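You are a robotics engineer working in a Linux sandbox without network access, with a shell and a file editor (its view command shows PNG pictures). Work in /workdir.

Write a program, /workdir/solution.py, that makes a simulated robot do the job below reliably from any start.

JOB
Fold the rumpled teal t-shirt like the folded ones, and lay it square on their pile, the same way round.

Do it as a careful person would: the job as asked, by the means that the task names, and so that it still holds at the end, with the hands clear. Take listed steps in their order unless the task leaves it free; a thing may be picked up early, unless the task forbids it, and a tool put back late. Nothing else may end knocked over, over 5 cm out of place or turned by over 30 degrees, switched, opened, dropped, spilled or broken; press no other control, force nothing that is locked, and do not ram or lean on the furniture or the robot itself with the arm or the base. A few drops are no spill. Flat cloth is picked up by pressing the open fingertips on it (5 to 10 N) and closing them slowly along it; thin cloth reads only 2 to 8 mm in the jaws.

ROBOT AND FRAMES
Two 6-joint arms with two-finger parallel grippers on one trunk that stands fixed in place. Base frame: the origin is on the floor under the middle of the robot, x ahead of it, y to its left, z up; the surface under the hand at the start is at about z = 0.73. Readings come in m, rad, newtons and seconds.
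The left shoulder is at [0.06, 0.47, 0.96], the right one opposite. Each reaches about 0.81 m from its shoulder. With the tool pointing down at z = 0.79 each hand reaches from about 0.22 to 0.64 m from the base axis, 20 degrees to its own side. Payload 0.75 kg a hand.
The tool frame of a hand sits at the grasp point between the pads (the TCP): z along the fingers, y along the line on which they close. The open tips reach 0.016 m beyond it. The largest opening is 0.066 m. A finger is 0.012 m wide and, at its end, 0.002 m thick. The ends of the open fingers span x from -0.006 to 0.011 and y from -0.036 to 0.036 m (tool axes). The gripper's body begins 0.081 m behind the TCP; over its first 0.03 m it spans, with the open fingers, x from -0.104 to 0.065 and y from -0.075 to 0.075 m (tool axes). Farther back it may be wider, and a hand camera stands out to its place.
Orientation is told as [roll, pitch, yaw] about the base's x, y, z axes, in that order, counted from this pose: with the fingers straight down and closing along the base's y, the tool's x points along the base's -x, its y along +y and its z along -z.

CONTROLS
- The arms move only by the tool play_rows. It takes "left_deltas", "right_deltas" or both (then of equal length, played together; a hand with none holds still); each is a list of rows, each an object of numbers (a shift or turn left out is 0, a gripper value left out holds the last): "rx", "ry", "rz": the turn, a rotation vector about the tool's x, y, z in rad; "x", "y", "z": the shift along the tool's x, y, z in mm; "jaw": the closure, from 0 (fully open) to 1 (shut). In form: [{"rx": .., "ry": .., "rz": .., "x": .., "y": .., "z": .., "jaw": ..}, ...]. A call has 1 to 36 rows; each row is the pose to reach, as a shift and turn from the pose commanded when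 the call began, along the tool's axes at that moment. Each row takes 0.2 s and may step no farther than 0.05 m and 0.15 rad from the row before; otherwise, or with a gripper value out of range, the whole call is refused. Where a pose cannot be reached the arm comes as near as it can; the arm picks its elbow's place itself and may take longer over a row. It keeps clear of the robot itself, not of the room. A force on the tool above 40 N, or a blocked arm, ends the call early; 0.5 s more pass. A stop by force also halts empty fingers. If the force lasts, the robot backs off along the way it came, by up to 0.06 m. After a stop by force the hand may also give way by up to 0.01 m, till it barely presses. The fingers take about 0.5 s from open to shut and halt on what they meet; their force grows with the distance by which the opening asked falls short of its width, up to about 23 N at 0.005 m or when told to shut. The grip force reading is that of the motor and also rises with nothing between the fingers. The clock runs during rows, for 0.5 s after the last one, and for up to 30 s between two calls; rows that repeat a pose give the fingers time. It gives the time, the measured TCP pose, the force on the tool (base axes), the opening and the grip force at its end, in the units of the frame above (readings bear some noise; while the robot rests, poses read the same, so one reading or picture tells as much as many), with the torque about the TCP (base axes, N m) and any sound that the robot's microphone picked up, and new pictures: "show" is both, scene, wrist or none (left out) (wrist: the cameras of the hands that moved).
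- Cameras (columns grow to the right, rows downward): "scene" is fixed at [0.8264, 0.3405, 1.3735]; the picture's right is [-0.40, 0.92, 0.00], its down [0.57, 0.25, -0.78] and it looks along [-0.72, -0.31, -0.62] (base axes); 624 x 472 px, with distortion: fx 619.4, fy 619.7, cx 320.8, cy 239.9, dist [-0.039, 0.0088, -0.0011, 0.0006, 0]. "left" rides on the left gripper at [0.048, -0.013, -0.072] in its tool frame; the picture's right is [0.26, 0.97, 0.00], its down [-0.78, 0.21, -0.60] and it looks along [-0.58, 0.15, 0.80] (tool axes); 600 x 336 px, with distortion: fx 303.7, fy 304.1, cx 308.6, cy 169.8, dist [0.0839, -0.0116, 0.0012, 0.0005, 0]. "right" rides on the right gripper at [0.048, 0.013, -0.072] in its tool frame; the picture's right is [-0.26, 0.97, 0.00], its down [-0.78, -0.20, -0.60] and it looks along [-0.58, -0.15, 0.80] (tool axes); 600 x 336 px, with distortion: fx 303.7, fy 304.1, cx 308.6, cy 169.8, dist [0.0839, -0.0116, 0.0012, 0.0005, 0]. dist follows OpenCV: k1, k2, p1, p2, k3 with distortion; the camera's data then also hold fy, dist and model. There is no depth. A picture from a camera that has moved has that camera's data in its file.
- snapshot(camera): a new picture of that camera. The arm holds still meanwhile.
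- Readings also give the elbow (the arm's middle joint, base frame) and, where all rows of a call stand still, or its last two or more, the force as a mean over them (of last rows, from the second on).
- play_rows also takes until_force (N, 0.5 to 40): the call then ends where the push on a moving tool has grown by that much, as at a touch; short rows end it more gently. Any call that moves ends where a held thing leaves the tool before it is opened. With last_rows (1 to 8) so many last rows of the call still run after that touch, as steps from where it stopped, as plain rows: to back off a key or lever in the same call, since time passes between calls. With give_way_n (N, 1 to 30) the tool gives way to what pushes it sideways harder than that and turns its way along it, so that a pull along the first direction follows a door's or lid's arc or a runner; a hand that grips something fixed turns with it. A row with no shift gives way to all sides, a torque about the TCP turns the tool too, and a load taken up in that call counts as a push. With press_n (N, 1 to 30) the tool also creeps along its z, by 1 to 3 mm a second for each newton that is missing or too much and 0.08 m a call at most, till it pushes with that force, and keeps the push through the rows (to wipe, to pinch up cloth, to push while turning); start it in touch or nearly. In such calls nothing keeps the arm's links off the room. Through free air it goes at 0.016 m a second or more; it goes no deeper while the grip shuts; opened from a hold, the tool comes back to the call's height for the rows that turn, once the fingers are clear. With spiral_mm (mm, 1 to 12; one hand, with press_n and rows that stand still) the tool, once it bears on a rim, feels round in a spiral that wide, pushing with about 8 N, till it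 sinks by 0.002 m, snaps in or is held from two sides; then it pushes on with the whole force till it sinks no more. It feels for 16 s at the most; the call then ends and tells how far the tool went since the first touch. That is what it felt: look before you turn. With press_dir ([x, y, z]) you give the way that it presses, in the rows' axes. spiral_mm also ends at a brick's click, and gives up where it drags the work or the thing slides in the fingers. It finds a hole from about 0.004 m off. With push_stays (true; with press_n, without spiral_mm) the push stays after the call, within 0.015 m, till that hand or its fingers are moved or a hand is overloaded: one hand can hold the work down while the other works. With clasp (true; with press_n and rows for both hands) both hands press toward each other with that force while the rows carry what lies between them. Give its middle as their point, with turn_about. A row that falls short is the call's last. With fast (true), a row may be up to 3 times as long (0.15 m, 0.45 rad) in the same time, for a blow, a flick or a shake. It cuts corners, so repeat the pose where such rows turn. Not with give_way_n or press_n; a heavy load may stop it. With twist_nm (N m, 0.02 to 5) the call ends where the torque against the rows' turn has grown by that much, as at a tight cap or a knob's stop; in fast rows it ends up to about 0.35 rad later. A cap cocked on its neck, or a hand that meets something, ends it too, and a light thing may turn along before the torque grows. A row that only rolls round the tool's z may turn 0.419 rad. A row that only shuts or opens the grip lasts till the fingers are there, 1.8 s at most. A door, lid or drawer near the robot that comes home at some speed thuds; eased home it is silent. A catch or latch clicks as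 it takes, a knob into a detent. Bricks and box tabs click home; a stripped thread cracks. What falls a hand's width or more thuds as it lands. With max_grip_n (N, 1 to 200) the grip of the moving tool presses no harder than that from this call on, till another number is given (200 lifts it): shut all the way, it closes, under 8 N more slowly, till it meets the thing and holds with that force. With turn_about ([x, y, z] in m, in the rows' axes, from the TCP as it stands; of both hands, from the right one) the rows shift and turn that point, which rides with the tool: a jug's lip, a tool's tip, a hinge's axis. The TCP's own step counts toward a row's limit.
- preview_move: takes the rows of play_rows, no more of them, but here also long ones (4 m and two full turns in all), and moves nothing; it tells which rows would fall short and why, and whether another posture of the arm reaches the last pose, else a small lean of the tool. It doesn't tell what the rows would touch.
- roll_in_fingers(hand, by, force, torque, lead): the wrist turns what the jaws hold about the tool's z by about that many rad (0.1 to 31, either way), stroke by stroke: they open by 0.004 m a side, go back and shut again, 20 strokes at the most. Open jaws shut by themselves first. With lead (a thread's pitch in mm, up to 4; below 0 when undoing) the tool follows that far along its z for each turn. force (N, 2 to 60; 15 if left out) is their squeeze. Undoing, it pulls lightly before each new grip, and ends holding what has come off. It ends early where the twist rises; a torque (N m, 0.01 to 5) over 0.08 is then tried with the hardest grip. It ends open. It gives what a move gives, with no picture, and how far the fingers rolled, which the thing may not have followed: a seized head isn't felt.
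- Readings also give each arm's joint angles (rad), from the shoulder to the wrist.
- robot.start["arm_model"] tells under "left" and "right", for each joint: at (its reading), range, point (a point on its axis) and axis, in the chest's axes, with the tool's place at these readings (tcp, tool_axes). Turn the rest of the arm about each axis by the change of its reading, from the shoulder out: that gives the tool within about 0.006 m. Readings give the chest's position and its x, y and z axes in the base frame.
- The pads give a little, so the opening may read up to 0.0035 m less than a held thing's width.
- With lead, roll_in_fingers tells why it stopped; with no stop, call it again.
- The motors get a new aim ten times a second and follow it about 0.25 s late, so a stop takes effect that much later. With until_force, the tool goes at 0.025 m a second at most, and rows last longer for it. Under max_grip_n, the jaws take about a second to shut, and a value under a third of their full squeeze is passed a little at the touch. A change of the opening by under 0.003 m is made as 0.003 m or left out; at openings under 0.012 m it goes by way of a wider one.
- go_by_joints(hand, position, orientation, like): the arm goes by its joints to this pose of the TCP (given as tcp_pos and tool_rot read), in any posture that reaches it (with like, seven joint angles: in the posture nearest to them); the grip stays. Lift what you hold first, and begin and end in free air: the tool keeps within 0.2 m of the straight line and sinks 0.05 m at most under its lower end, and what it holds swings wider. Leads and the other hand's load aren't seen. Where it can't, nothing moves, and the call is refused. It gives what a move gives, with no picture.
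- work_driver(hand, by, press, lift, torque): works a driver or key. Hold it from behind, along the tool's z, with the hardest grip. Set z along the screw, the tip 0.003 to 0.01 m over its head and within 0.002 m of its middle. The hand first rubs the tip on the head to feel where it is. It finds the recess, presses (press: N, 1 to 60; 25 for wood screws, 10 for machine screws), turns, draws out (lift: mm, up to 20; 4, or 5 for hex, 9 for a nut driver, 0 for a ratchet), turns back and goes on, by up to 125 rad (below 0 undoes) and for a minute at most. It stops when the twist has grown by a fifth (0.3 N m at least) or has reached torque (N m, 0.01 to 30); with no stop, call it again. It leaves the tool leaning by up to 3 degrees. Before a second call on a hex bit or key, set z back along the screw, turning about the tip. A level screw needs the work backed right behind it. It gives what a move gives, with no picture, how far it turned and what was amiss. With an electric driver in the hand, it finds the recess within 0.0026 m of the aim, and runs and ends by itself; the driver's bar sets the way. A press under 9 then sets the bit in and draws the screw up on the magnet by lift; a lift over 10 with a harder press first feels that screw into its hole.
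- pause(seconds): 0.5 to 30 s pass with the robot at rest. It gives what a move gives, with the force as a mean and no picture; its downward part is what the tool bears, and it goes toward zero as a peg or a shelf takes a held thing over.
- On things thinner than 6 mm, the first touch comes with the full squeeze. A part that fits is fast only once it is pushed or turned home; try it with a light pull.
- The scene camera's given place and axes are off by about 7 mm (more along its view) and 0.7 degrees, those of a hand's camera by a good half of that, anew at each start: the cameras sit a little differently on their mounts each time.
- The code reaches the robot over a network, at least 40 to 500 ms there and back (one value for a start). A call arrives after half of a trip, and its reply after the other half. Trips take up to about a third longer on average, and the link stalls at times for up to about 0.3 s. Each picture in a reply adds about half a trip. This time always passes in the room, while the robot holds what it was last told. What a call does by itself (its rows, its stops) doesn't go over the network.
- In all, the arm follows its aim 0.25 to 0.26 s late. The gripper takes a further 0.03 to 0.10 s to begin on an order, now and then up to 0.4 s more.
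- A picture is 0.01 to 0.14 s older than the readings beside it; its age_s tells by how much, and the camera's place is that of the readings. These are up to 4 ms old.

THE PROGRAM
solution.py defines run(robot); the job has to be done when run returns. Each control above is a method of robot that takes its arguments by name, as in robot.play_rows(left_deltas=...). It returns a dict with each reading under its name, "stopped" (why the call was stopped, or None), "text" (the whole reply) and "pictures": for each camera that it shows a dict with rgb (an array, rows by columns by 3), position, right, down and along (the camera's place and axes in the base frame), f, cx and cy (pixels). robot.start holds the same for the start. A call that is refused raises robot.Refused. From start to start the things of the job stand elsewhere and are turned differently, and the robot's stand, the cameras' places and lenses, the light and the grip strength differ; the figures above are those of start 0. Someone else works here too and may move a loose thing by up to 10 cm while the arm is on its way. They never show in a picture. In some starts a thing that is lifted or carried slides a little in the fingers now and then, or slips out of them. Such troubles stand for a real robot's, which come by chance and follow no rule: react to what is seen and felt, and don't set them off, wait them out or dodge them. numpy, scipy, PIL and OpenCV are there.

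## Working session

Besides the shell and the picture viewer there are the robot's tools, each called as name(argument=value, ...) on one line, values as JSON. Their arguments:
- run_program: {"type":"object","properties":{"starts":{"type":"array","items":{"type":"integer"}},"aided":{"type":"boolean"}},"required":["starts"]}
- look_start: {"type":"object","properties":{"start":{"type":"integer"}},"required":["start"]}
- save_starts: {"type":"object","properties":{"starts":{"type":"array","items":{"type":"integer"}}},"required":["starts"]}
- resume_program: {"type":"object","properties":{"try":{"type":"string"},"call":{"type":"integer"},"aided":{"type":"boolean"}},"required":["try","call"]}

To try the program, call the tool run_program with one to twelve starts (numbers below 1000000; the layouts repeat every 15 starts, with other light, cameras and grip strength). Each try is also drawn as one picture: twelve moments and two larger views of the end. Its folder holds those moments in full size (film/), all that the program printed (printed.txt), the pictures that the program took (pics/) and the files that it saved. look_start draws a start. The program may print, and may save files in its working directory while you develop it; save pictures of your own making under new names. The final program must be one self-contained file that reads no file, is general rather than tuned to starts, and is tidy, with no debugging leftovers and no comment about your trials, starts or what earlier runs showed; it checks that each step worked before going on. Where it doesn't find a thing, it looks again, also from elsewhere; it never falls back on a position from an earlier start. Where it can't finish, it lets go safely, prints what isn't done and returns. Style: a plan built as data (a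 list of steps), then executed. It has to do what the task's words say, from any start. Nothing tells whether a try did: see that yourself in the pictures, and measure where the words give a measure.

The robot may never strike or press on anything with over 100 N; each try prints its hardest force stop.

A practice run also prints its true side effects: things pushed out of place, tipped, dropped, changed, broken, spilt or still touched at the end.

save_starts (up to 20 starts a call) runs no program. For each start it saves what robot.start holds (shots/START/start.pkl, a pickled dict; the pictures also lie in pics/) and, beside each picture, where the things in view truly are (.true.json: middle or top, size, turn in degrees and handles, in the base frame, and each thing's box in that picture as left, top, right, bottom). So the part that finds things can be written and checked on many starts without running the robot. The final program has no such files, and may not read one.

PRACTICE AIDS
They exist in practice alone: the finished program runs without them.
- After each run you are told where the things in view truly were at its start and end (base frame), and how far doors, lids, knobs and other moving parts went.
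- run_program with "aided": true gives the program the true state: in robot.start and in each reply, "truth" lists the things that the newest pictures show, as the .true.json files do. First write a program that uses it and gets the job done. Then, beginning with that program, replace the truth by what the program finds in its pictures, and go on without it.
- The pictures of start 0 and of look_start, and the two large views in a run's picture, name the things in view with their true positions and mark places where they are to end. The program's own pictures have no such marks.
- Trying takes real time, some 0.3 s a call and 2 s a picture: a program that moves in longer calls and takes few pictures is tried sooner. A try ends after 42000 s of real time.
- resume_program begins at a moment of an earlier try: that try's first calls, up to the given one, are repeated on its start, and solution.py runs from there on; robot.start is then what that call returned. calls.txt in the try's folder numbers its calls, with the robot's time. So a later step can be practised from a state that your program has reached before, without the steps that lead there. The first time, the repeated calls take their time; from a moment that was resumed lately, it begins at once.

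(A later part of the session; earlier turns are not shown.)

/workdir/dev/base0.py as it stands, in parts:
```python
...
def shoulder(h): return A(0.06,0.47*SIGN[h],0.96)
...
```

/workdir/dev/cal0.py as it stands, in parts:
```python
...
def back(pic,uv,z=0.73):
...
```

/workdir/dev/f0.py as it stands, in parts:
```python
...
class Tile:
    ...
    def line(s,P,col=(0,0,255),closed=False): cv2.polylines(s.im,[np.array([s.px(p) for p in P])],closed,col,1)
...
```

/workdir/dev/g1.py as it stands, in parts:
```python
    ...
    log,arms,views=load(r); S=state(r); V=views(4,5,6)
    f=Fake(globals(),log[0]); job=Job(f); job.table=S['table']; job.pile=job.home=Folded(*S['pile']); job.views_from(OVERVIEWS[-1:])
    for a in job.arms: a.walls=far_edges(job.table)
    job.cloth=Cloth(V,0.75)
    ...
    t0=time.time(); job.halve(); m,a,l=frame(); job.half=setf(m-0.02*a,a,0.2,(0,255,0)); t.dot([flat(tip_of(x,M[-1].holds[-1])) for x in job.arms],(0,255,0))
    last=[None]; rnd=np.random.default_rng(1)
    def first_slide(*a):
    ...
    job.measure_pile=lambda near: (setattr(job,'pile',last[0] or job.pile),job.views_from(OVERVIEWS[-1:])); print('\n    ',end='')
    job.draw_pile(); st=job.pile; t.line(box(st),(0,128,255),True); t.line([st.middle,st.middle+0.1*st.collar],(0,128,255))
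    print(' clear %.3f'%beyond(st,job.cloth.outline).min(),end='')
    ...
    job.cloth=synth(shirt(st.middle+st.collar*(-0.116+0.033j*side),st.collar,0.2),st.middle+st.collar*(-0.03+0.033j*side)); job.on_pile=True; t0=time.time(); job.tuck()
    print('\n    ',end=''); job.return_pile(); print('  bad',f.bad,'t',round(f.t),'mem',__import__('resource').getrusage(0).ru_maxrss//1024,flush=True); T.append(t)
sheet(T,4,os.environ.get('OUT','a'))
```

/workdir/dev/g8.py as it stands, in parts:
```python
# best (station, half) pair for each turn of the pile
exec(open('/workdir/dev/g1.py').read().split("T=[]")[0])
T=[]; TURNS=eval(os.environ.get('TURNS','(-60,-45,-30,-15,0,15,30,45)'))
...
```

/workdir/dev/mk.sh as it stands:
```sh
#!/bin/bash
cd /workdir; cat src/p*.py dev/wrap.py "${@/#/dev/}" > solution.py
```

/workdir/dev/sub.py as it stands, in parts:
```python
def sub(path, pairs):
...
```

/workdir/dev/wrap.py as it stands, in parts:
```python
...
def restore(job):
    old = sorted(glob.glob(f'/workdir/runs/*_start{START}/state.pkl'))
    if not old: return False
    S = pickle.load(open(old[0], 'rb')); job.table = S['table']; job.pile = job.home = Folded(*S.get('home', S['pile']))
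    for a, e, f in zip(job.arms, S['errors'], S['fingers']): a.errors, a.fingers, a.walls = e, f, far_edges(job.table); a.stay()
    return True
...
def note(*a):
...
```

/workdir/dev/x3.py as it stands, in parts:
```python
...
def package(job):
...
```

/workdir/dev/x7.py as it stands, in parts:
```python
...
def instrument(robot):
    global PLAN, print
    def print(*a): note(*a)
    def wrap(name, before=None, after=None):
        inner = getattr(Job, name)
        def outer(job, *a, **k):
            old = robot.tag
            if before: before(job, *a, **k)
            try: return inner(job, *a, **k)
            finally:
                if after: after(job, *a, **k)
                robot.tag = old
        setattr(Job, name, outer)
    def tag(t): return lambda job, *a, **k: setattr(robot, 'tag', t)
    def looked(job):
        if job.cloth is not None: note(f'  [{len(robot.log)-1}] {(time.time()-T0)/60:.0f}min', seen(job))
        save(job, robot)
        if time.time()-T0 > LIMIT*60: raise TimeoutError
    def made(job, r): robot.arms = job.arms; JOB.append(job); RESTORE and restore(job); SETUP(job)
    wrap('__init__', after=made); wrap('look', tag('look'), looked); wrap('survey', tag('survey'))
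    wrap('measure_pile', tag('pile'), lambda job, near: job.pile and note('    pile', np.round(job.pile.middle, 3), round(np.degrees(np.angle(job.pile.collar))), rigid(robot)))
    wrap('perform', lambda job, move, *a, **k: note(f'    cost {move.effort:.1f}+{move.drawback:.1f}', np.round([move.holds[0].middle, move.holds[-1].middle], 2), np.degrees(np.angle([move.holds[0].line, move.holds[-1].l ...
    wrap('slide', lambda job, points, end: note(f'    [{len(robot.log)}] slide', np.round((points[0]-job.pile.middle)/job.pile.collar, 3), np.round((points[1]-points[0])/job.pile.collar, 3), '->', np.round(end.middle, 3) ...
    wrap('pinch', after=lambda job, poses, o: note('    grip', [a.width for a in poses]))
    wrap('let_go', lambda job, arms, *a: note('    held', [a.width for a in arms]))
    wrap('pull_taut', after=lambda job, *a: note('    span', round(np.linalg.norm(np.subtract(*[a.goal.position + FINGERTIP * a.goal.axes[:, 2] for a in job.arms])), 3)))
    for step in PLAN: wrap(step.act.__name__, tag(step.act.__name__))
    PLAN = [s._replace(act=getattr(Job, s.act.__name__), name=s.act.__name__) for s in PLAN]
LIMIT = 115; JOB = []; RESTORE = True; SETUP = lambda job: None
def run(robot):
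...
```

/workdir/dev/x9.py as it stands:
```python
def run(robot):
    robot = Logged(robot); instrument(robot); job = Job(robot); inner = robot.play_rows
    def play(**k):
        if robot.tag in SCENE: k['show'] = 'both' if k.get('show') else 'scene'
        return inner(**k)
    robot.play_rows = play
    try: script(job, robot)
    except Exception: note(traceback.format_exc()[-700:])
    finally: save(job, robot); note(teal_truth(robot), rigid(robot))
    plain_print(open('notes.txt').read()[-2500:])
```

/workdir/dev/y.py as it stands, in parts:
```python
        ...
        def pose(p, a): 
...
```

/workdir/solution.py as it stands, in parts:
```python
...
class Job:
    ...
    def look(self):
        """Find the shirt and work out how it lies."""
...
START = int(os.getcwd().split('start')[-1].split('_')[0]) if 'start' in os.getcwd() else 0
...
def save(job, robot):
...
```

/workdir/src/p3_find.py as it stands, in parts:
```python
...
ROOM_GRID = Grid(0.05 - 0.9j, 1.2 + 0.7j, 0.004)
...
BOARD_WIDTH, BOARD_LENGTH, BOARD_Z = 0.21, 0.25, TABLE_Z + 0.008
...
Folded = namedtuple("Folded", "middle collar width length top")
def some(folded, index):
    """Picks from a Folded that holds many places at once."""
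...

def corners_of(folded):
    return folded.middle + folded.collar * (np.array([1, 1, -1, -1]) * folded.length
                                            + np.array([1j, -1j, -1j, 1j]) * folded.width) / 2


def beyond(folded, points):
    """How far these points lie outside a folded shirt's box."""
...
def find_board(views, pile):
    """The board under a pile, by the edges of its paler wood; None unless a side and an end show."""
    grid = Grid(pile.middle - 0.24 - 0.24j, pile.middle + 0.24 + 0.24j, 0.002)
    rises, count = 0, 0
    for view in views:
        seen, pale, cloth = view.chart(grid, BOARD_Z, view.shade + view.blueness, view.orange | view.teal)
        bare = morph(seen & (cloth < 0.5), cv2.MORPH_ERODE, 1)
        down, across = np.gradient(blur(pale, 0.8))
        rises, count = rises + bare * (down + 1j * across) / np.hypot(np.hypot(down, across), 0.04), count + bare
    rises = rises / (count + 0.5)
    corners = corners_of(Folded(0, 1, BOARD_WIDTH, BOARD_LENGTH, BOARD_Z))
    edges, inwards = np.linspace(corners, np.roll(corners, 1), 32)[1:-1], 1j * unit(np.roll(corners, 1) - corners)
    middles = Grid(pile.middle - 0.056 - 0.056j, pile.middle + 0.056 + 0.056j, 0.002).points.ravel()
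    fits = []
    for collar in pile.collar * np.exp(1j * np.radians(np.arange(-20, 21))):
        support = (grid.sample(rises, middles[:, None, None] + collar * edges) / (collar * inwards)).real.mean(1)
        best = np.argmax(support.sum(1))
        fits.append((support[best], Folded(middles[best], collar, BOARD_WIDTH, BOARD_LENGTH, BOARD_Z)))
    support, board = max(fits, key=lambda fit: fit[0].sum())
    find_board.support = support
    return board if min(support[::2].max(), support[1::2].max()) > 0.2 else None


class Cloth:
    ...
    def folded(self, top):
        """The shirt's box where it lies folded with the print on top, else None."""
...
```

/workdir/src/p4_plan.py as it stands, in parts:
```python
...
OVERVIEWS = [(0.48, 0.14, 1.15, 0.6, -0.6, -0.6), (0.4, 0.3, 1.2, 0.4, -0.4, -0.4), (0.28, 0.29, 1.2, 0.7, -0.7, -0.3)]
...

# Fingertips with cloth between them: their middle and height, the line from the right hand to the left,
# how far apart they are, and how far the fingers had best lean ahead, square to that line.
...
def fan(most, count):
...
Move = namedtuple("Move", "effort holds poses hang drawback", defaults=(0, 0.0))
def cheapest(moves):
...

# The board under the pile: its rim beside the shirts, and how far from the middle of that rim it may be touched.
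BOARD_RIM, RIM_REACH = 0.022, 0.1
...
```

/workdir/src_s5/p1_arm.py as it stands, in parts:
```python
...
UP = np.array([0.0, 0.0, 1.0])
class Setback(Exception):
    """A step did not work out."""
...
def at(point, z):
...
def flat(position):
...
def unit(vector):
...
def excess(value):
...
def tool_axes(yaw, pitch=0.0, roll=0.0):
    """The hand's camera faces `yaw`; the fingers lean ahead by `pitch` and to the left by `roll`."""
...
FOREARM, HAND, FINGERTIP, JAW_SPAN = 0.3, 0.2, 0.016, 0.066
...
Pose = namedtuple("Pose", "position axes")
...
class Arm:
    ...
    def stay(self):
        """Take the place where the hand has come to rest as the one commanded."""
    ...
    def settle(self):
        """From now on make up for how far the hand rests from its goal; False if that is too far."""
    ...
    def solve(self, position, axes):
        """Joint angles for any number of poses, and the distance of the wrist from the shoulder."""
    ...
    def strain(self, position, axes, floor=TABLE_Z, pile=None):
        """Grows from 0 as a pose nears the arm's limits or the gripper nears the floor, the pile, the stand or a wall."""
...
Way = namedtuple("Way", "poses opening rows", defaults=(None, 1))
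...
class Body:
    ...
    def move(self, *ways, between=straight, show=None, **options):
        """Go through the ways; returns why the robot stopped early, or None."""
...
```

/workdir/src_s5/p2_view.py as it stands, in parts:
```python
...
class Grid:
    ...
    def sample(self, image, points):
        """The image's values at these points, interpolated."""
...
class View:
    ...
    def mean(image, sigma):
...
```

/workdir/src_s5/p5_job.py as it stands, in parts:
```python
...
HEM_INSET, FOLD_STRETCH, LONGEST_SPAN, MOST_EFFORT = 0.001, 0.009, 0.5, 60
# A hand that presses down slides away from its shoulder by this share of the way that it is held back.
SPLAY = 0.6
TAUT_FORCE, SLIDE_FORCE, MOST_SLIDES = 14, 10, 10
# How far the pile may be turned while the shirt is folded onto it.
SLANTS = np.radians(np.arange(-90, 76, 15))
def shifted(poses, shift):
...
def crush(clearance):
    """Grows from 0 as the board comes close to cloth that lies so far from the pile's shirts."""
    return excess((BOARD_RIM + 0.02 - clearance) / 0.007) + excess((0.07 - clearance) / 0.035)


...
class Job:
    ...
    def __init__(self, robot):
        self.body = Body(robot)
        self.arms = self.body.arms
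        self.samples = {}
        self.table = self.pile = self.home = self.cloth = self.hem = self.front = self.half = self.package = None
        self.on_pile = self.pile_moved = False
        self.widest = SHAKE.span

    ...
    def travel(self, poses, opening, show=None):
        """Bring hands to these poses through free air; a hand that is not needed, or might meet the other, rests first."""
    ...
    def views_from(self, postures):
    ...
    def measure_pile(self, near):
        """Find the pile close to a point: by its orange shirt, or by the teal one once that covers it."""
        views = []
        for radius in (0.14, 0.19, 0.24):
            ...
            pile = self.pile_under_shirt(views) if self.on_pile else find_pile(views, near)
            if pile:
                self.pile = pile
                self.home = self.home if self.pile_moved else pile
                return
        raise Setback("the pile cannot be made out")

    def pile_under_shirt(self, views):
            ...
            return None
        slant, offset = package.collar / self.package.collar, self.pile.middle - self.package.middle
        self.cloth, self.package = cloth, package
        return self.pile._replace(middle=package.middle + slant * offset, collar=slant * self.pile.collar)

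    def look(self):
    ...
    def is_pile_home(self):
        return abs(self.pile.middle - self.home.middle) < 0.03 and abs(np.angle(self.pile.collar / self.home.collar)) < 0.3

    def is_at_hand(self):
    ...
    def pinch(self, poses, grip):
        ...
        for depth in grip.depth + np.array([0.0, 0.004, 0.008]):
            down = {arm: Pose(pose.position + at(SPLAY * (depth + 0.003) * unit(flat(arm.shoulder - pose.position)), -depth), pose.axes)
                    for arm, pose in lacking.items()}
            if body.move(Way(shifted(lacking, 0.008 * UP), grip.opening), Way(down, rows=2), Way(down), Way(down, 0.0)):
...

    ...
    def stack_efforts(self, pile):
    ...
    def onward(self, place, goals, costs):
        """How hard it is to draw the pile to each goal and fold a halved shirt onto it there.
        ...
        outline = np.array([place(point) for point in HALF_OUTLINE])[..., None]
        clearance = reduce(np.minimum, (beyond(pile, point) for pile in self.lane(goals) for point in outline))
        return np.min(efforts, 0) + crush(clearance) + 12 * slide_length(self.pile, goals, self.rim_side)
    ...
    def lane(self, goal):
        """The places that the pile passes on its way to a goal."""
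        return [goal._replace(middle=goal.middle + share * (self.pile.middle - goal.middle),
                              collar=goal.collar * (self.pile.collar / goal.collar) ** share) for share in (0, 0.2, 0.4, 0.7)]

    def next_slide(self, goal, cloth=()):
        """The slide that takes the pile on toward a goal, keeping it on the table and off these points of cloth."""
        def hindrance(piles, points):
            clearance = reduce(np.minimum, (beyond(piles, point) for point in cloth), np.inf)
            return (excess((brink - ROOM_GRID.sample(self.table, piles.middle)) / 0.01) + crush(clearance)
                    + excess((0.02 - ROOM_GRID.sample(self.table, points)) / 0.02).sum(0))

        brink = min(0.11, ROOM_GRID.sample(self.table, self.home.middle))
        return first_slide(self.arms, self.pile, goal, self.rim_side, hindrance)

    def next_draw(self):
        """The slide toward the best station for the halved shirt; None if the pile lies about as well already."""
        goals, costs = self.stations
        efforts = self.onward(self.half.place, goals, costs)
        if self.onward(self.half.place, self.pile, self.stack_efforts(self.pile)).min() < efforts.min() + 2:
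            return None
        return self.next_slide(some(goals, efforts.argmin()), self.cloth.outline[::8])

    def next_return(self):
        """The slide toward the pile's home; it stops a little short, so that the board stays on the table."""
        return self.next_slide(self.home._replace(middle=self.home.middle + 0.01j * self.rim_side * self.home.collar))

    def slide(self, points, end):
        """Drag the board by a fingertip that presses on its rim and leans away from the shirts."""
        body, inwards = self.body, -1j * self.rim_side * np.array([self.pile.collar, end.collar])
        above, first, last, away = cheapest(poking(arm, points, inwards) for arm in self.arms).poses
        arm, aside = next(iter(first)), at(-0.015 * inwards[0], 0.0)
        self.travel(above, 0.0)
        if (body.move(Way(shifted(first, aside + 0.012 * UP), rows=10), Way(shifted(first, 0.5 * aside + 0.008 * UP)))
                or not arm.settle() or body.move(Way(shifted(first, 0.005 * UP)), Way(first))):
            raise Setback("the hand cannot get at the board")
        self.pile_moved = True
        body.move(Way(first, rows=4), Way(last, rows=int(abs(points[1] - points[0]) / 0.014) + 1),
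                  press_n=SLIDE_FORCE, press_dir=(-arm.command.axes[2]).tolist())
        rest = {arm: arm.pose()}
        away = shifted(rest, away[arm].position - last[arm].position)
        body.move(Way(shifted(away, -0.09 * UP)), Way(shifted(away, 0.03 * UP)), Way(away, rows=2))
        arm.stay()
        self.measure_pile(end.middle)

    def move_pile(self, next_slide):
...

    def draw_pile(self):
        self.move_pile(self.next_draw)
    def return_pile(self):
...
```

```bash
cd /workdir; grep -A12 "\] slide" runs/030_start110/trace.txt | head -40 | cut -c1-220; cat > /tmp/e.py <<'E'
exec(open('/workdir/dev/sub.py').read())
sub('p3_find.py',[('''    find_board.support = support
''',''),
('''def corners_of(folded):''','''def carried(folded, before, after):
    """Where one thing comes to lie when it moves along with another."""
    slant = after.collar / before.collar
    return folded._replace(middle=after.middle + slant * (folded.middle - before.middle), collar=slant * folded.collar)


def corners_of(folded):''')])
s=open('/workdir/src/p4_plan.py').read()
s=s[:s.index("# The board under the pile: its rim")]+'''# A fingertip is set on the board's rim this far from its middle line, and at most this far toward an end.
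RIM_LINE, RIM_REACH = BOARD_WIDTH / 2 - 0.013, 0.1
# The way over which the board swings into line behind a fingertip, and how far from its middle its friction acts.
SLEW, GYRATION = 0.31, 0.155
# A finger on the rim leans away from the shirts by at least this slope.
RIM_LEAN = 0.6


def slid(board, spot, way):
    """Where the board comes to lie when a spot of it, counted from its middle, is dragged along a straight way."""
    bearing = np.angle(spot / way)
    slant = np.exp(1j * (2 * np.arctan(np.tan(bearing / 2) * np.exp(-np.abs(way) / SLEW)) - bearing))
    return board._replace(middle=board.middle + spot * (1 - slant) + way, collar=board.collar * slant)


def slide_length(board, goal, side):
    """About how far the board has to be slid, by the rim on one side, to come to a goal; turning it may take a detour."""
    slant = np.angle(goal.collar / board.collar)
    shift = (goal.middle - board.middle) / (board.collar * np.exp(0.5j * slant))
    twist = GYRATION ** 2 * slant + side * shift.real * RIM_LINE
    return np.hypot(shift.real, np.maximum(np.abs(shift.imag), np.abs(twist) / RIM_REACH))


def overreach(arms, points, inwards):
    """Grows from 0 as neither hand can go from one point of the rim to another, the shirts lying toward `inwards`."""
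    outs = np.array([points - flat(arm.shoulder) for arm in arms])
    return excess((np.abs(outs) - np.interp(np.abs(np.angle(outs / inwards)), (1.2, 2.8), (0.69, 0.47))) / 0.02).sum(1).min(0)


# Where the fingertip is set down and where it ends, and where the board then lies.
Slide = namedtuple("Slide", "points board")


def first_slide(arms, board, goal, side, hindrance):
    """Search for the fewest straight slides that bring the board close to a goal.

    Returns the first of them, or None if the board is close enough.
    `hindrance` tells what speaks against places of the board and of the fingertip.
    """
    def miss(boards):
        return (np.abs(boards.middle - goal.middle) / 0.012) ** 2 + (np.angle(boards.collar / goal.collar) / 0.13) ** 2

    spots, ways = (part.ravel() for part in np.meshgrid(
        1j * side * RIM_LINE + fan(RIM_REACH, 7), np.outer(np.linspace(0.02, 0.16, 9), np.exp(1j * np.radians(np.arange(0, 360, 8))))))
    boards, costs, best, slides, firsts = some(board, [0]), np.zeros(1), (miss(board) - 1, None), None, None
    for _ in range(8):
        before, action = np.divmod(np.arange(len(costs) * len(ways)), len(ways))
        starts = some(boards, before)
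        spot, way = starts.collar * spots[action], starts.collar * ways[action]
        ends, points = slid(starts, spot, way), starts.middle + np.array([spot, spot + way + 0.008 * unit(way)])
        inwards = -1j * side * np.array([starts.collar, ends.collar])
        to_go = slide_length(ends, goal, side)
        costs = costs[before] + 1 + 4 * to_go + overreach(arms, points, inwards) + hindrance(ends, points)
        slides, firsts = (slides, firsts[before]) if slides else (Slide(points, ends), action)
        totals = costs + miss(ends)
        if totals.min() < best[0]:
            best = (totals.min(), firsts[totals.argmin()])
        order = np.argsort(costs + 12 * to_go)
        cells = np.round(ends.middle[order] / 0.025) + 100 * np.round(np.angle(ends.collar[order]) / 0.1)
        kept = order[np.sort(np.unique(cells, return_index=True)[1])[:40]]
        boards, costs, firsts = some(ends, kept), costs[kept], firsts[kept]
        if costs.min() > best[0]:
            break
    return None if best[1] is None else Slide(slides.points[:, best[1]], some(slides.board, best[1]))


def pressing(arm, points):
    """The way in which a hand presses down at these points without sliding away from its shoulder."""
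    return at(SPLAY * unit(flat(arm.shoulder) - points), -1.0)


def poking(arm, points, inwards):
    """A move in one attitude: down with the shut fingers on one point of the rim, along to another, and up again.

    The fingers turn their flat side to the shirts.
    """
    axes = tool_axes(*(part.ravel() for part in np.meshgrid(
        np.linspace(-np.pi, np.pi, 36, endpoint=False), fan(1.1, 19), fan(1.1, 19))))
    lean = (flat(axes[..., 2]) / inwards[:, None]).real.min(0) / -axes[:, 2, 2]
    axes = axes[(lean > RIM_LEAN) & (np.abs((flat(axes[..., 0]) / inwards[0]).real) < 0.45)]
    ends = np.array([(-0.006, 0.0, FINGERTIP), (0.011, 0.0, FINGERTIP)]) @ np.swapaxes(axes, -1, -2)
    end = np.take_along_axis(ends, ends[..., 2].argmin(-1)[:, None, None], 1)[:, 0]
    way, lift = at(np.linspace(*points, 4), BOARD_Z)[:, None] - end, 0.11 * UP - 0.06 * axes[..., 2]
    pressed = way[[0, -1]] + 0.025 * pressing(arm, points)[:, None]
    way = np.r_[way[:1] + lift, way, way[-1:] + lift]
    angles = arm.solve(way, axes)[0]
    cost = (arm.strain(way, axes).sum(0) + arm.strain(pressed, axes, 0.0).sum(0) + 3 * (1 + axes[:, 2, 2])
            + 2 * (flat(axes[..., 0]) / inwards[0]).real ** 2 + 0.02 * ((angles[0] - arm.angles) ** 2).sum(1)
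            + 10 * excess(np.abs(np.diff(angles, axis=0)) - 1).sum((0, 2)))
    best = cost.argmin()
    return Move(cost[best], points, [{arm: Pose(position, axes[best])} for position in way[[0, 1, -2, -1], best]])
'''
s=s.replace('''# Fingertips with cloth between them:''','''# A hand that presses down slides away from its shoulder by this share of the way that it is held back.
SPLAY = 0.6

# Fingertips with cloth between them:''')
open('/workdir/src/p4_plan.py','w').write(s)
s=open('/workdir/src/p5_job.py').read()
a,b=s.index("    def next_slide(self"),s.index("    def draw_pile")
s=s[:a]+'''    def next_slide(self, goal, cloth=()):
        """The move that takes the board on toward a goal, keeping it on the table and off these points of cloth,
        and where it then lies; None if it is close enough."""
        def hindrance(boards, points):
            clearance = reduce(np.minimum, (beyond(boards, point) for point in cloth), np.inf)
            return (excess((brink - ROOM_GRID.sample(self.table, boards.middle)) / 0.01) + crush(clearance)
                    + excess((0.02 - ROOM_GRID.sample(self.table, points)) / 0.02).sum(0)
                    + sum(4 * np.exp(-np.abs((points[0] - first) / 0.03) ** 2 - np.abs((points[1] - last) / 0.1) ** 2)
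                          for first, last in self.shunned))

        brink, options = min(0.11, ROOM_GRID.sample(self.table, self.board_home.middle)), []
        for points, board in islice(iter(partial(first_slide, self.arms, self.board, goal, self.rim_side, hindrance), None), 5):
            inwards = -1j * self.rim_side * np.array([self.board.collar, board.collar])
            options.append((cheapest(poking(arm, points, inwards) for arm in self.arms), board))
            if options[-1][0].effort < SLIDE_EFFORT:
                break
            self.shunned.append(points)
        return min(options, key=lambda option: option[0].effort, default=None)

    def next_draw(self):
        """The slide toward the best station for the halved shirt; None if the pile lies about as well already."""
        goals, costs = self.stations
        efforts = self.onward(self.half.place, goals, costs)
        if self.onward(self.half.place, self.pile, self.stack_efforts(self.pile)).min() < efforts.min() + 2:
            return None
        return self.next_slide(carried(self.board, self.pile, some(goals, efforts.argmin())), self.cloth.outline[::8])

    def next_return(self):
        """The slide toward home; if the shirts have shifted on the board, each makes up for half of that."""
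        home, under = self.board_home, carried(self.board, self.pile, self.home)
        return self.next_slide(home._replace(middle=(home.middle + under.middle) / 2, collar=unit(home.collar + under.collar)))

    def slide(self, move, end):
        """Drag the board by a fingertip that presses on its rim; a slide that hardly moves it is shunned from then on."""
        body, start, (above, first, last, away) = self.body, self.board, move.poses
        arm, aside = next(iter(first)), at(0.015j * self.rim_side * start.collar, 0.0)
        self.travel(above, 0.0)
        if (body.move(Way(shifted(first, aside + 0.012 * UP), rows=10), Way(shifted(first, 0.5 * aside + 0.008 * UP)))
                or not arm.settle() or body.move(Way(shifted(first, 0.005 * UP)), Way(first))):
            self.shunned.append(move.holds)
            raise Setback("the hand cannot get at the board")
        self.pile_moved = True
        body.move(Way(first, rows=10), Way(last, rows=int(abs(np.diff(move.holds)[0]) / 0.014) + 1),
                  press_n=SLIDE_FORCE, press_dir=(pressing(arm, move.holds.mean()) @ arm.command.axes).tolist())
        rest = {arm: arm.pose()}
        away = shifted(rest, away[arm].position - last[arm].position)
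        body.move(Way(shifted(away, -0.09 * UP)), Way(shifted(away, 0.03 * UP)), Way(away, rows=2))
        arm.stay()
        self.measure_pile(end.middle)
        if slide_length(self.board, end, self.rim_side) > 0.7 * slide_length(start, end, self.rim_side):
            self.shunned.append(move.holds)

    def move_pile(self, next_slide):
        self.measure_pile(self.pile.middle)
        for slide in islice(iter(next_slide, None), MOST_SLIDES):
            self.slide(*slide)

'''+s[b:]
open('/workdir/src/p5_job.py','w').write(s)
sub('p5_job.py',[('''# A hand that presses down slides away from its shoulder by this share of the way that it is held back.
SPLAY = 0.6
TAUT_FORCE, SLIDE_FORCE, MOST_SLIDES = 14, 10, 10''','''TAUT_FORCE, SLIDE_FORCE, SLIDE_EFFORT, MOST_SLIDES = 14, 13, 10, 10'''),
('''    """Grows from 0 as the board comes close to cloth that lies so far from the pile's shirts."""
    return excess((BOARD_RIM + 0.02 - clearance) / 0.007) + excess((0.07 - clearance) / 0.035)''','''    """Grows from 0 as cloth lies closer to the board than this."""
    return excess((0.024 - clearance) / 0.007) + excess((0.052 - clearance) / 0.035)'''),
('''        self.table = self.pile = self.home = self.cloth = self.hem = self.front = self.half = self.package = None
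''','''        self.table = self.pile = self.home = self.board = self.board_home = None
        self.cloth = self.hem = self.front = self.half = self.package = None
        self.shunned = []
'''),
('''        """Find the pile close to a point: by its orange shirt, or by the teal one once that covers it."""''','''        """Find the pile and its board close to a point: by its orange shirt, or by the teal one once that covers it."""'''),
('''            if pile:
                self.pile = pile
                self.home = self.home if self.pile_moved else pile
                return
''','''            self.pile = pile or self.pile
            board = pile and find_board(views, pile)
            if board:
                self.board = board
                if not (self.pile_moved or self.on_pile):
                    self.home, self.board_home = pile, board
                return
'''),
('''        slant, offset = package.collar / self.package.collar, self.pile.middle - self.package.middle
        self.cloth, self.package = cloth, package
        return self.pile._replace(middle=package.middle + slant * offset, collar=slant * self.pile.collar)
''','''        pile = carried(self.pile, self.package, package)
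        self.cloth, self.package = cloth, package
        return pile
'''),
('''        return abs(self.pile.middle - self.home.middle) < 0.03 and abs(np.angle(self.pile.collar / self.home.collar)) < 0.3
''','''        return all(abs(now.middle - home.middle) < 0.033 and abs(np.angle(now.collar / home.collar)) < 0.3
                   for now, home in ((self.pile, self.home), (self.board, self.board_home)))
'''),
('''            down = {arm: Pose(pose.position + at(SPLAY * (depth + 0.003) * unit(flat(arm.shoulder - pose.position)), -depth), pose.axes)
''','''            down = {arm: Pose(pose.position + (depth + 0.003) * pressing(arm, flat(pose.position)) + 0.003 * UP, pose.axes)
'''),
('''        """The places that the pile passes on its way to a goal."""
        return [goal._replace(middle=goal.middle + share * (self.pile.middle - goal.middle),
                              collar=goal.collar * (self.pile.collar / goal.collar) ** share) for share in (0, 0.2, 0.4, 0.7)]''',
'''        """The places that the board passes as it takes the pile to a goal."""
        board, goal = self.board, carried(self.board, self.pile, goal)
        return [goal._replace(middle=goal.middle + share * (board.middle - goal.middle),
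                              collar=goal.collar * (board.collar / goal.collar) ** share) for share in (0, 0.2, 0.4, 0.7)]'''),
('''(beyond(pile, point) for pile in self.lane(goals) for point in outline))''','''(beyond(board, point) for board in self.lane(goals) for point in outline))'''),
])
def rep(f,pairs):
    s=open(f).read()
    for a,b in pairs:
        assert a in s,(f,a); s=s.replace(a,b)
    open(f,'w').write(s)
rep('/workdir/dev/wrap.py',[("job.pile = job.home = Folded(*S.get('home', S['pile']))","job.pile = job.home = Folded(*S.get('home', S['pile'])); job.board = job.board_home = Folded(job.pile.middle + job.pile.collar * (0.005 + 0.005j), job.pile.collar, 0.21, 0.25, 0.738)")])
rep('/workdir/dev/x7.py',[("lambda job, points, end: note(f'    [{len(robot.log)}] slide', np.round((points[0]-job.pile.middle)/job.pile.collar, 3), np.round((points[1]-points[0])/job.pile.collar, 3),","lambda job, move, end: note(f'    [{len(robot.log)}] slide {next(iter(move.poses[0])).name[0]}{move.effort:.0f} sh{len(job.shunned)}', np.round((move.holds[0]-job.board.middle)/job.board.collar, 3), np.round((move.holds[1]-move.holds[0])/job.board.collar, 3),"),("LIMIT = 115","LIMIT = 200")])
s=open('/workdir/dev/g1.py').read()
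a,b=s.index("    last=[None]"),s.index("    job.draw_pile()")
s=s[:a]+'''    rnd=np.random.default_rng(1); SL=job.slide; last=[None]
    def slide(mv,e):
        last[0]=e._replace(middle=e.middle+0.004*complex(*rnd.normal(size=2)),collar=e.collar*np.exp(0.04j*rnd.normal())); t.line(mv.holds,(255,0,255) if job.on_pile else (255,255,0))
        print(' [%s%.0f%s %.2f,%.2f %.0f]'%(next(iter(mv.poses[0])).name[0],mv.effort,'*'*len(job.shunned),e.middle.real,e.middle.imag,np.degrees(np.angle(e.collar))),end=''); job.shunned.clear(); SL(mv,e)
    def measure(near):
        if last[0]: job.pile,job.board=carried(job.pile,job.board,last[0]),last[0]
        job.views_from(OVERVIEWS[-1:])
    job.slide=slide; job.measure_pile=measure; print('\\n    ',end='')
'''+s[b:]
s=s.replace("job.views_from(OVERVIEWS[-1:])\n    for a in job.arms: a.walls","job.board=job.board_home=Folded(job.pile.middle+job.pile.collar*(0.005+0.005j),job.pile.collar,0.21,0.25,0.738); job.views_from(OVERVIEWS[-1:])\n    for a in job.arms: a.walls").replace("job.return_pile(); print(","job.return_pile(); print(' home',job.is_pile_home(),'%.3f'%abs(job.board.middle-job.board_home.middle),end=''); print(")
open('/workdir/dev/g1.py','w').write(s)
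E
python /tmp/e.py && time bash dev/g1.sh 105 106 107 108 109 112 113 116
```

```text
##     [37] slide (-0.1+0.099j) (0.006+0.168j) -> (0.35-0.379j) -16
[37] draw_pile n=20 t=136.0 real=4329 r:[ 0.293 -0.378  0.913] e=[ 1.436  0.558 -0.566] F=[7.1, 3.8, -1.1] w=0.0
[38] draw_pile n=11 t=138.9 real=4344 r:[ 0.279 -0.402  0.761] e=[4.508 5.026 3.658] F=[2.6, 3.7, 4.3] w=0.0
[39] draw_pile n=2 t=140.0 real=4351 r:[ 0.279 -0.409  0.753] e=[5.432 6.386 4.006] F=[1.8, 4.5, 9.8] w=0.0
[40] draw_pile n=16 t=143.8 real=4382 r:[ 0.279 -0.241  0.753] e=[ 6.524 -2.917  4.341] F=[-4.5, -12.5, 12.5] w=0.0
[41] draw_pile n=7 t=145.9 real=4395 r:[ 0.295 -0.218  0.913] e=[3.826 2.317 2.241] F=[1.8, 1.7, 4.8] w=0.0
[42] pile n=8 t=148.3 real=4408 r:[ 0.259 -0.35   1.109] e=[ 1.434  2.407 -5.069] F=[4.3, 6.4, 1.5] w=0.0659 right
[43] pile n=27 t=154.5 real=4440 r:[ 0.464 -0.485  1.109] e=[-5.246 -0.645 -6.405] F=[-11.2, 4.1, -4.6] w=0.0659 right
[44] pile n=12 t=158.0 real=4459 r:[ 0.289 -0.575  1.068] e=[-0.803 -0.481 -7.076] F=[4.1, -4.7, 2.9] w=0.0659 right
[45] pile n=7 t=160.5 real=4473 r:[ 0.442 -0.684  1.115] e=[-3.552 -0.184 -6.707] F=[-9.1, 7.9, -7.8] w=0.0659 right
[46] pile n=32 t=167.8 real=4509 r:[ 0.046 -0.283  1.024] e=[-1.17   1.267 -7.121] F=[-1.4, 10.7, -0.4] w=0.0659 right
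##     pile (0.327-0.395j) -27 b[0.326, -0.395]-118 o[0.319, -0.397]-117
##     [47] slide (-0.033+0.099j) (-0.014+0.132j) -> (0.363-0.276j) -31
[47] draw_pile n=11 t=171.4 real=4526 r:[ 0.354 -0.255  0.915] e=[-4.746 -1.748 -3.425] F=[-6.4, -7.9, 0.1] w=0.0
[48] draw_pile n=11 t=174.3 real=4539 r:[ 0.354 -0.282  0.763] e=[-1.101  2.843 -0.611] F=[2.0, 3.4, 2.9] w=0.0
[49] draw_pile n=2 t=175.4 real=4544 r:[ 0.35  -0.289  0.755] e=[-1.228  3.014  0.024] F=[0.6, 2.6, 6.2] w=0.0
[50] draw_pile n=14 t=178.9 real=4572 r:[ 0.397 -0.164  0.755] e=[ 1.984 -6.333 -0.072] F=[-10.1, -16.0, 13.8] w=0.0
[51] draw_pile n=7 t=181.0 real=4584 r:[ 0.404 -0.139  0.915] e=[ -1.236  -0.475 -12.64 ] F=[7.9, 9.8, 1.8] w=0.0
[52] pile n=12 t=184.2 real=4600 r:[ 0.416 -0.32   1.173] e=[ 5.469 -2.149 -6.764] F=[13.1, 1.9, 5.6] w=0.066 right
[53] pile n=15 t=188.0 real=4617 r:[ 0.193 -0.193  1.109] e=[-0.948  2.023 -5.453] F=[4.1, 11.7, 4.7] w=0.066 right
[54] pile n=12 t=191.5 real=4634 r:[ 0.195 -0.401  1.062] e=[-1.799 -2.764 -1.074] F=[5.6, -1.5, 4.6] w=0.066 right
##     pile (0.357-0.281j) -33 b[0.36, -0.283]-125 o[0.353, -0.285]-124
##     [55] slide (-0.1+0.099j) (0.042+0.047j) -> (0.386-0.27j) -43
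[55] draw_pile n=6 t=194.0 real=4644 r:[ 0.28 -0.29  1.2 ] e=[-3.588 -7.607 -1.967] F=[-6.9, -0.9, -8.5] w=0.066
[56] draw_pile n=19 t=198.5 real=4667 l:[ 0.331 -0.099  0.91 ] e=[-0.225  0.952  2.346] F=[-8.2, 12.4, 1.0] w=0.0
[57] draw_pile n=11 t=201.4 real=4680 l:[ 0.334 -0.134  0.765] e=[0.649 1.168 1.582] F=[-7.5, 13.4, 5.1] w=0.0
[58] draw_pile n=2 t=202.4 real=4687 l:[ 0.33  -0.14   0.757] e=[3.136 0.424 5.252] F=[-8.2, 16.2, 6.7] w=0.0
[59] draw_pile n=9 t=204.9 real=4712 l:[ 0.391 -0.124  0.757] e=[ -7.731 -12.036  -0.29 ] F=[-14.7, 12.9, 12.5] w=0.0
[60] draw_pile n=7 t=207.0 real=4727 l:[ 0.383 -0.096  0.908] e=[ -0.881  -0.393 -18.292] F=[4.1, -5.9, 1.7] w=0.0
[61] pile n=18 t=211.4 real=4750 l:[0.28 0.29 1.2 ] e=[ 2.736  3.234 -4.913] F=[9.5, -1.9, 6.0] w=0.0
[62] pile n=8 t=213.7 real=4764 r:[ 0.267 -0.339  1.125] e=[ 1.553 -3.484 -2.084] F=[9.2, 2.1, 4.2] w=0.066 right
[63] pile n=17 t=217.9 real=4786 r:[ 0.5   -0.375  1.11 ] e=[-6.302 -1.523  0.448] F=[-12.4, 0.5, -5.4] w=0.066 right
[64] pile n=11 t=221.0 real=4801 r:[ 0.301 -0.057  1.112] e=[-2.772 -4.865  3.396] F=[-4.6, -12.8, -7.0] w=0.066 right
##     pile (0.387-0.266j) -41 b[0.388, -0.262]-132 o[0.38, -0.27]-130
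##     [65] slide (-0.1+0.1j) (-0.005-0.045j) -> (0.374-0.291j) -35
[65] draw_pile n=12 t=224.8 real=4819 r:[ 0.28 -0.29  1.2 ] e=[ 1.912 -3.407 -2.267] F=[7.7, 3.4, 5.9] w=0.066
[66] draw_pile n=17 t=228.9 real=4839 l:[ 0.377 -0.079  0.909] e=[0.672 2.361 2.89 ] F=[-6.9, 9.6, 1.3] w=0.0
[67] draw_pile n=11 t=231.8 real=4855 l:[ 0.387 -0.115  0.764] e=[1.05  1.033 1.689] F=[-9.4, 13.7, 5.5] w=0.0
[68] draw_pile n=2 t=232.9 real=4861 l:[ 0.382 -0.12   0.756] e=[ 0.922 -0.412  1.601] F=[-9.1, 13.6, 7.2] w=0.0
[69] draw_pile n=8 t=235.3 real=4880 l:[ 0.349 -0.152  0.756] e=[ 6.057 -5.587  0.408] F=[-6.7, 12.7, 12.2] w=0.0
105 eff 2.2  2.9+5 (5s)  2.0+0 (8s)  0.3+15 (32s)
     [r1 0.65,-0.20 60] [r1 0.60,-0.11 69] [r1 0.67,-0.12 87] [r1 0.55,-0.13 113] clear 0.037  10.6+1 (2s)  0.5+0 (1s)
     [r1 0.69,-0.15 98] [r1 0.60,-0.15 76] [r1 0.69,-0.27 64] [r1 0.77,-0.23 48] home True 0.010  bad 0 t 314 mem 391
106 eff 0.4  0.7+0 (3s)  1.1+0 (7s)  0.6+4 (27s)
     [r1 0.38,-0.22 -17] [r1 0.38,-0.26 -24] [l1 0.43,-0.20 -45] clear 0.031  3.0+0 (2s)  0.4+0 (0s)
     [l3 0.34,-0.20 -15] [r5 0.40,-0.34 -0] [r1 0.42,-0.36 -4] home True 0.002  bad 0 t 245 mem 409
107 eff 0.1  0.3+0 (4s)  1.1+0 (7s)  1.0+7 (32s)
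     [r3 0.32,-0.37 -13] [r8 0.37,-0.29 -37]   BAD row right 4 [ 0.372 -0.123  0.942] [ 0.84  0.97  0.52 -0.01  2.26  0.57] 0.598
 [l1 0.42,-0.22 -52] clear 0.038  1.1+0 (1s)  0.4+0 (1s)
     [l1 0.34,-0.30 -24] [r1 0.39,-0.45 -14] [r1 0.37,-0.50 0] home True 0.001  bad 3 t 243 mem 413
108 eff 0.0  0.4+0 (4s)  1.1+0 (7s)  0.9+7 (32s)
     [r1 0.39,-0.37 -15] [r1 0.40,-0.29 -25] [l1 0.44,-0.22 -45] clear 0.037  1.2+0 (1s)  0.5+0 (1s)
     [l1 0.38,-0.29 -20] [r1 0.45,-0.43 -15] [r1 0.41,-0.51 -2] home True 0.003  bad 0 t 245 mem 417
109 eff 1.0  1.4+7 (5s)  2.0+0 (8s)  1.7+13 (33s)
     [r1 0.65,-0.31 36] [r1 0.51,-0.25 27] [r4 0.41,-0.16 13] [r2 0.49,-0.24 -7] [r1 0.43,-0.18 -4] [l3 0.48,-0.19 -18] clear 0.035  26.0+27 (1s)   BAD row left 13 [ 0.346 -0.239  0.812] [-1.19  1.24  0.66 -0.06  0.14 -0.43] 0.589
  2.4+0 (1s)
     [l3 0.39,-0.08 0] [l2 0.46,-0.20 18] [r1 0.59,-0.27 30] [r1 0.69,-0.33 45] [r1 0.79,-0.35 46] home True 0.008  bad 4 t 364 mem 391
112 eff 5.2  5.8+8 (4s)  1.6+0 (7s)  1.8+13 (31s)
     [r1 0.62,-0.34 37] [r1 0.51,-0.26 22] [r3 0.42,-0.16 9] [r2 0.47,-0.23 -5] [r1 0.48,-0.24 -7] [r1 0.43,-0.19 -6] [r2 0.47,-0.24 -16] [l1 0.47,-0.19 -22] clear 0.031  14.9+5 (1s)   BAD row left 1 [ 0.331 -0.241  0.826] [-1.16  1.22  0.61 -0.57  0.34 -2.9 ] 0.593
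  1.5+0 (1s)
     [l2 0.37,-0.09 1] [l6 0.44,-0.21 13] [r1 0.55,-0.30 27] [r1 0.66,-0.38 48] [r1 0.77,-0.36 48] home True 0.005  bad 5 t 392 mem 409
113 eff 2.3  2.7+0 (4s)  1.1+0 (7s)  0.7+4 (32s)
     [r1* 0.41,-0.24 -16] [l2 0.43,-0.17 -22] clear 0.037  3.1+0 (1s)  0.5+0 (1s)
     [l2 0.39,-0.26 8] [r1 0.37,-0.30 4] home True 0.001  bad 0 t 206 mem 412
116 eff 91.1  0.6+4 (0s)  0.2+0 (4s)  1.3+0 (7s)  0.9+4 (28s)
     [r2 0.39,-0.19 -13] [l1 0.44,-0.17 -29] clear 0.049  5.3+0 (1s)  0.4+0 (0s)
     [l1 0.39,-0.26 -1] [r1 0.44,-0.31 -2] home True 0.004  bad 0 t 245 mem 417
real	3m35.985s
user	6m12.352s
sys	0m25.988s
```

```bash
cd /workdir; cat > dev/y.py <<'E'
SCENE = ()
GOALS = {105: (0.57-0.14j, 110), 107: (0.41-0.31j, -40), 109: (0.48-0.2j, -18), 112: (0.48-0.2j, -20), 113: (0.43-0.19j, -22), 106: (0.43-0.22j, -45), 110: (0.42-0.24j, -45)}
def script(job, robot):
    job.look()
    c, a = GOALS[START]
    job.move_pile(lambda: job.next_slide(job.board._replace(middle=c, collar=np.exp(1j * np.radians(a))), job.cloth.outline[::8]))
    note('BACK'); save(job, robot)
    job.return_pile()
    note('home', job.is_pile_home())
E
bash dev/mk.sh x7.py x9.py y.py; sed -i 's/plain_print(open(.notes.txt.).read()\[-2500:\])/plain_print(open("notes.txt").read()[-300:])/' solution.py
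```

```text
(no output)
```

run_program(starts=[105,107,109,112,113,110], aided=true)

```text
start 105: the program ran to its end; ended at 599 s after 166 calls; force stops 0; side effects: pile board was pushed out of place; picture: runs/032_start105/film.png
truly, at the start (base frame, m): small teal t-shirt middle [0.417, 0.136, 0.762], its own corners (two of the hem, then the upper outer ends) [[0.346, 0.1, 0.731], [0.409, 0.137, 0.731], [0.502, 0.066, 0.731], [0.335, 0.184, 0.731]], the middle of its top edge [0.503, 0.15, 0.735], 20% lying open
truly, at the end (base frame, m): small teal t-shirt middle [0.417, 0.136, 0.762], its own corners (two of the hem, then the upper outer ends) [[0.346, 0.1, 0.731], [0.409, 0.137, 0.731], [0.502, 0.066, 0.731], [0.335, 0.184, 0.731]], the middle of its top edge [0.503, 0.15, 0.735], 20% lying open; folded orange t-shirt middle [0.68, -0.252, 0.769], turned -23.0 degrees; linen board middle [0.644, -0.235, 0.734], turned -22.0 degrees; folded yellow t-shirt middle [0.68, -0.241, 0.748], turned -26.0 degrees
   pile (0.674-0.256j) 68 b[0.644, -0.235]-22 o[0.68, -0.252]-23
home False
{'centre': [0.417, 0.136, 0.762], 'corners': [[0.304, 0.142, 0.734], [0.508, 0.048, 0.738], [0.526, 0.136, 0.732], [0.312, 0.198, 0.733]], 'top_z': 0.841, 'neck': [0.503, 0.15, 0.735]} b[0.644, -0.235]-22 o[0.68, -0.252]-23

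start 107: the program ran to its end; ended at 158 s after 41 calls; force stops 0; side effects: none; picture: runs/032_start107/film.png
truly, at the start (base frame, m): small teal t-shirt middle [0.329, -0.015, 0.762], its own corners (two of the hem, then the upper outer ends) [[0.251, -0.007, 0.731], [0.323, -0.011, 0.731], [0.362, -0.121, 0.731], [0.288, 0.07, 0.731]], the middle of its top edge [0.408, -0.051, 0.735], 21% lying open; folded orange t-shirt middle [0.37, -0.51, 0.769], turned -89.0 degrees; folded yellow t-shirt middle [0.38, -0.505, 0.748], turned -91.0 degrees; linen board middle [0.375, -0.505, 0.734], turned -90.0 degrees
truly, at the end (base frame, m): small teal t-shirt middle [0.329, -0.015, 0.762], its own corners (two of the hem, then the upper outer ends) [[0.251, -0.007, 0.731], [0.323, -0.011, 0.731], [0.362, -0.121, 0.731], [0.288, 0.07, 0.731]], the middle of its top edge [0.408, -0.051, 0.735], 21% lying open; folded orange t-shirt middle [0.362, -0.521, 0.769], turned -85.0 degrees
ile (0.362-0.518j) 6 b[0.368, -0.506]-90 o[0.362, -0.521]-85
home True
{'centre': [0.329, -0.015, 0.762], 'corners': [[0.238, 0.052, 0.734], [0.357, -0.139, 0.738], [0.42, -0.075, 0.732], [0.276, 0.095, 0.733]], 'top_z': 0.841, 'neck': [0.408, -0.051, 0.735]} b[0.368, -0.506]-90 o[0.362, -0.521]-85

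start 109: the program ran to its end; ended at 531 s after 137 calls; force stops 1, the hardest at 40 N; side effects: pile board was pushed out of place; picture: runs/032_start109/film.png
truly, at the start (base frame, m): small teal t-shirt middle [0.448, -0.013, 0.762], its own corners (two of the hem, then the upper outer ends) [[0.386, -0.063, 0.731], [0.441, -0.014, 0.731], [0.546, -0.064, 0.731], [0.359, 0.017, 0.731]], the middle of its top edge [0.529, 0.017, 0.735], 21% lying open
truly, at the end (base frame, m): small teal t-shirt middle [0.384, 0.009, 0.753], its own corners (two of the hem, then the upper outer ends) [[0.309, -0.018, 0.731], [0.384, -0.01, 0.732], [0.501, -0.069, 0.731], [0.33, 0.058, 0.731]], the middle of its top edge [0.497, 0.013, 0.736], 22% lying open
truly, parts that move: coffee mill drawer slides from 0 (shut) to 70 (open) mm: -0 at the start, -0 to -0 on the way, -0 at the end
le (0.505-0.334j) -8 b[0.507, -0.287]-78 o[0.505, -0.336]-97
home False
{'centre': [0.384, 0.009, 0.753], 'corners': [[0.329, -0.078, 0.732], [0.512, -0.077, 0.734], [0.506, 0.029, 0.735], [0.309, 0.076, 0.733]], 'top_z': 0.803, 'neck': [0.497, 0.013, 0.736]} b[0.507, -0.287]-78 o[0.505, -0.336]-97

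start 112: the program ran to its end; ended at 645 s after 179 calls; force stops 1, the hardest at 40 N; side effects: none; picture: runs/032_start112/film.png
truly, at the start (base frame, m): small teal t-shirt middle [0.47, -0.016, 0.762], its own corners (two of the hem, then the upper outer ends) [[0.445, -0.091, 0.731], [0.464, -0.021, 0.731], [0.58, -0.005, 0.731], [0.378, -0.039, 0.731]], the middle of its top edge [0.521, 0.054, 0.735], 21% lying open
truly, at the end (base frame, m): small teal t-shirt middle [0.469, -0.016, 0.76], its own corners (two of the hem, then the upper outer ends) [[0.446, -0.092, 0.731], [0.464, -0.021, 0.731], [0.58, -0.005, 0.731], [0.378, -0.039, 0.731]], the middle of its top edge [0.521, 0.054, 0.735], 21% lying open; folded orange t-shirt middle [0.758, -0.388, 0.769], turned -49.0 degrees; linen board middle [0.736, -0.364, 0.734], turned -56.0 degrees; folded yellow t-shirt middle [0.766, -0.382, 0.748], turned -52.0 degrees
truly, parts that move: coffee mill drawer slides from 0 (shut) to 70 (open) mm: -0 at the start, -0 to -0 on the way, -0 at the end
e (0.754-0.391j) 41 b[0.736, -0.364]-56 o[0.758, -0.388]-49
home False
{'centre': [0.469, -0.016, 0.76], 'corners': [[0.386, -0.092, 0.734], [0.597, -0.013, 0.738], [0.547, 0.061, 0.732], [0.351, -0.047, 0.733]], 'top_z': 0.832, 'neck': [0.521, 0.054, 0.735]} b[0.736, -0.364]-56 o[0.758, -0.388]-49

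start 113: the program ran to its end; ended at 409 s after 113 calls; force stops 0; side effects: none; picture: runs/032_start113/film.png
truly, at the start (base frame, m): small teal t-shirt middle [0.351, 0.192, 0.762], its own corners (two of the hem, then the upper outer ends) [[0.275, 0.168, 0.731], [0.343, 0.194, 0.731], [0.422, 0.108, 0.731], [0.279, 0.253, 0.731]], the middle of its top edge [0.437, 0.19, 0.735], 21% lying open; folded orange t-shirt middle [0.37, -0.31, 0.769], turned -89.0 degrees; folded yellow t-shirt middle [0.38, -0.305, 0.748], turned -91.0 degrees; linen board middle [0.375, -0.305, 0.734], turned -90.0 degrees
truly, at the end (base frame, m): small teal t-shirt middle [0.351, 0.192, 0.762], its own corners (two of the hem, then the upper outer ends) [[0.275, 0.168, 0.731], [0.343, 0.194, 0.731], [0.422, 0.108, 0.731], [0.279, 0.253, 0.731]], the middle of its top edge [0.437, 0.19, 0.735], 21% lying open; folded orange t-shirt middle [0.362, -0.309, 0.769], turned -91.0 degrees; folded yellow t-shirt middle [0.373, -0.307, 0.748], turned -94.0 degrees; linen board middle [0.366, -0.28, 0.734], turned -87.0 degrees

    pile (0.364-0.308j) -1 b[0.366, -0.28]-87 o[0.362, -0.309]-91
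home True
{'centre': [0.351, 0.192, 0.762], 'corners': [[0.24, 0.217, 0.734], [0.426, 0.089, 0.739], [0.458, 0.173, 0.732], [0.258, 0.271, 0.733]], 'top_z': 0.841, 'neck': [0.437, 0.19, 0.735]} b[0.366, -0.28]-87 o[0.362, -0.309]-91

start 110: the program ran to its end; ended at 426 s after 119 calls; force stops 0; side effects: pile board was pushed out of place; picture: runs/032_start110/film.png
truly, at the start (base frame, m): small teal t-shirt middle [0.391, 0.019, 0.762], its own corners (two of the hem, then the upper outer ends) [[0.316, -0.006, 0.731], [0.384, 0.02, 0.731], [0.465, -0.064, 0.731], [0.319, 0.079, 0.731]], the middle of its top edge [0.478, 0.018, 0.735], 21% lying open; folded orange t-shirt middle [0.378, -0.513, 0.769], turned -88.0 degrees; folded yellow t-shirt middle [0.388, -0.508, 0.748], turned -91.0 degrees; linen board middle [0.383, -0.508, 0.734], turned -89.0 degrees
truly, at the end (base frame, m): small teal t-shirt middle [0.396, 0.058, 0.755], its own corners (two of the hem, then the upper outer ends) [[0.334, -0.016, 0.732], [0.385, 0.024, 0.732], [0.493, -0.014, 0.731], [0.313, 0.08, 0.731]], the middle of its top edge [0.486, 0.066, 0.738], 22% lying open
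le cannot be made out")
<run_path>.Setback: the pile cannot be made out

{'centre': [0.396, 0.058, 0.755], 'corners': [[0.288, 0.092, 0.733], [0.304, -0.015, 0.735], [0.505, -0.02, 0.736], [0.498, 0.085, 0.732]], 'top_z': 0.804, 'neck': [0.486, 0.066, 0.738]} b[0.288, -0.43]-84 o[0.303, -0.458]-110
```

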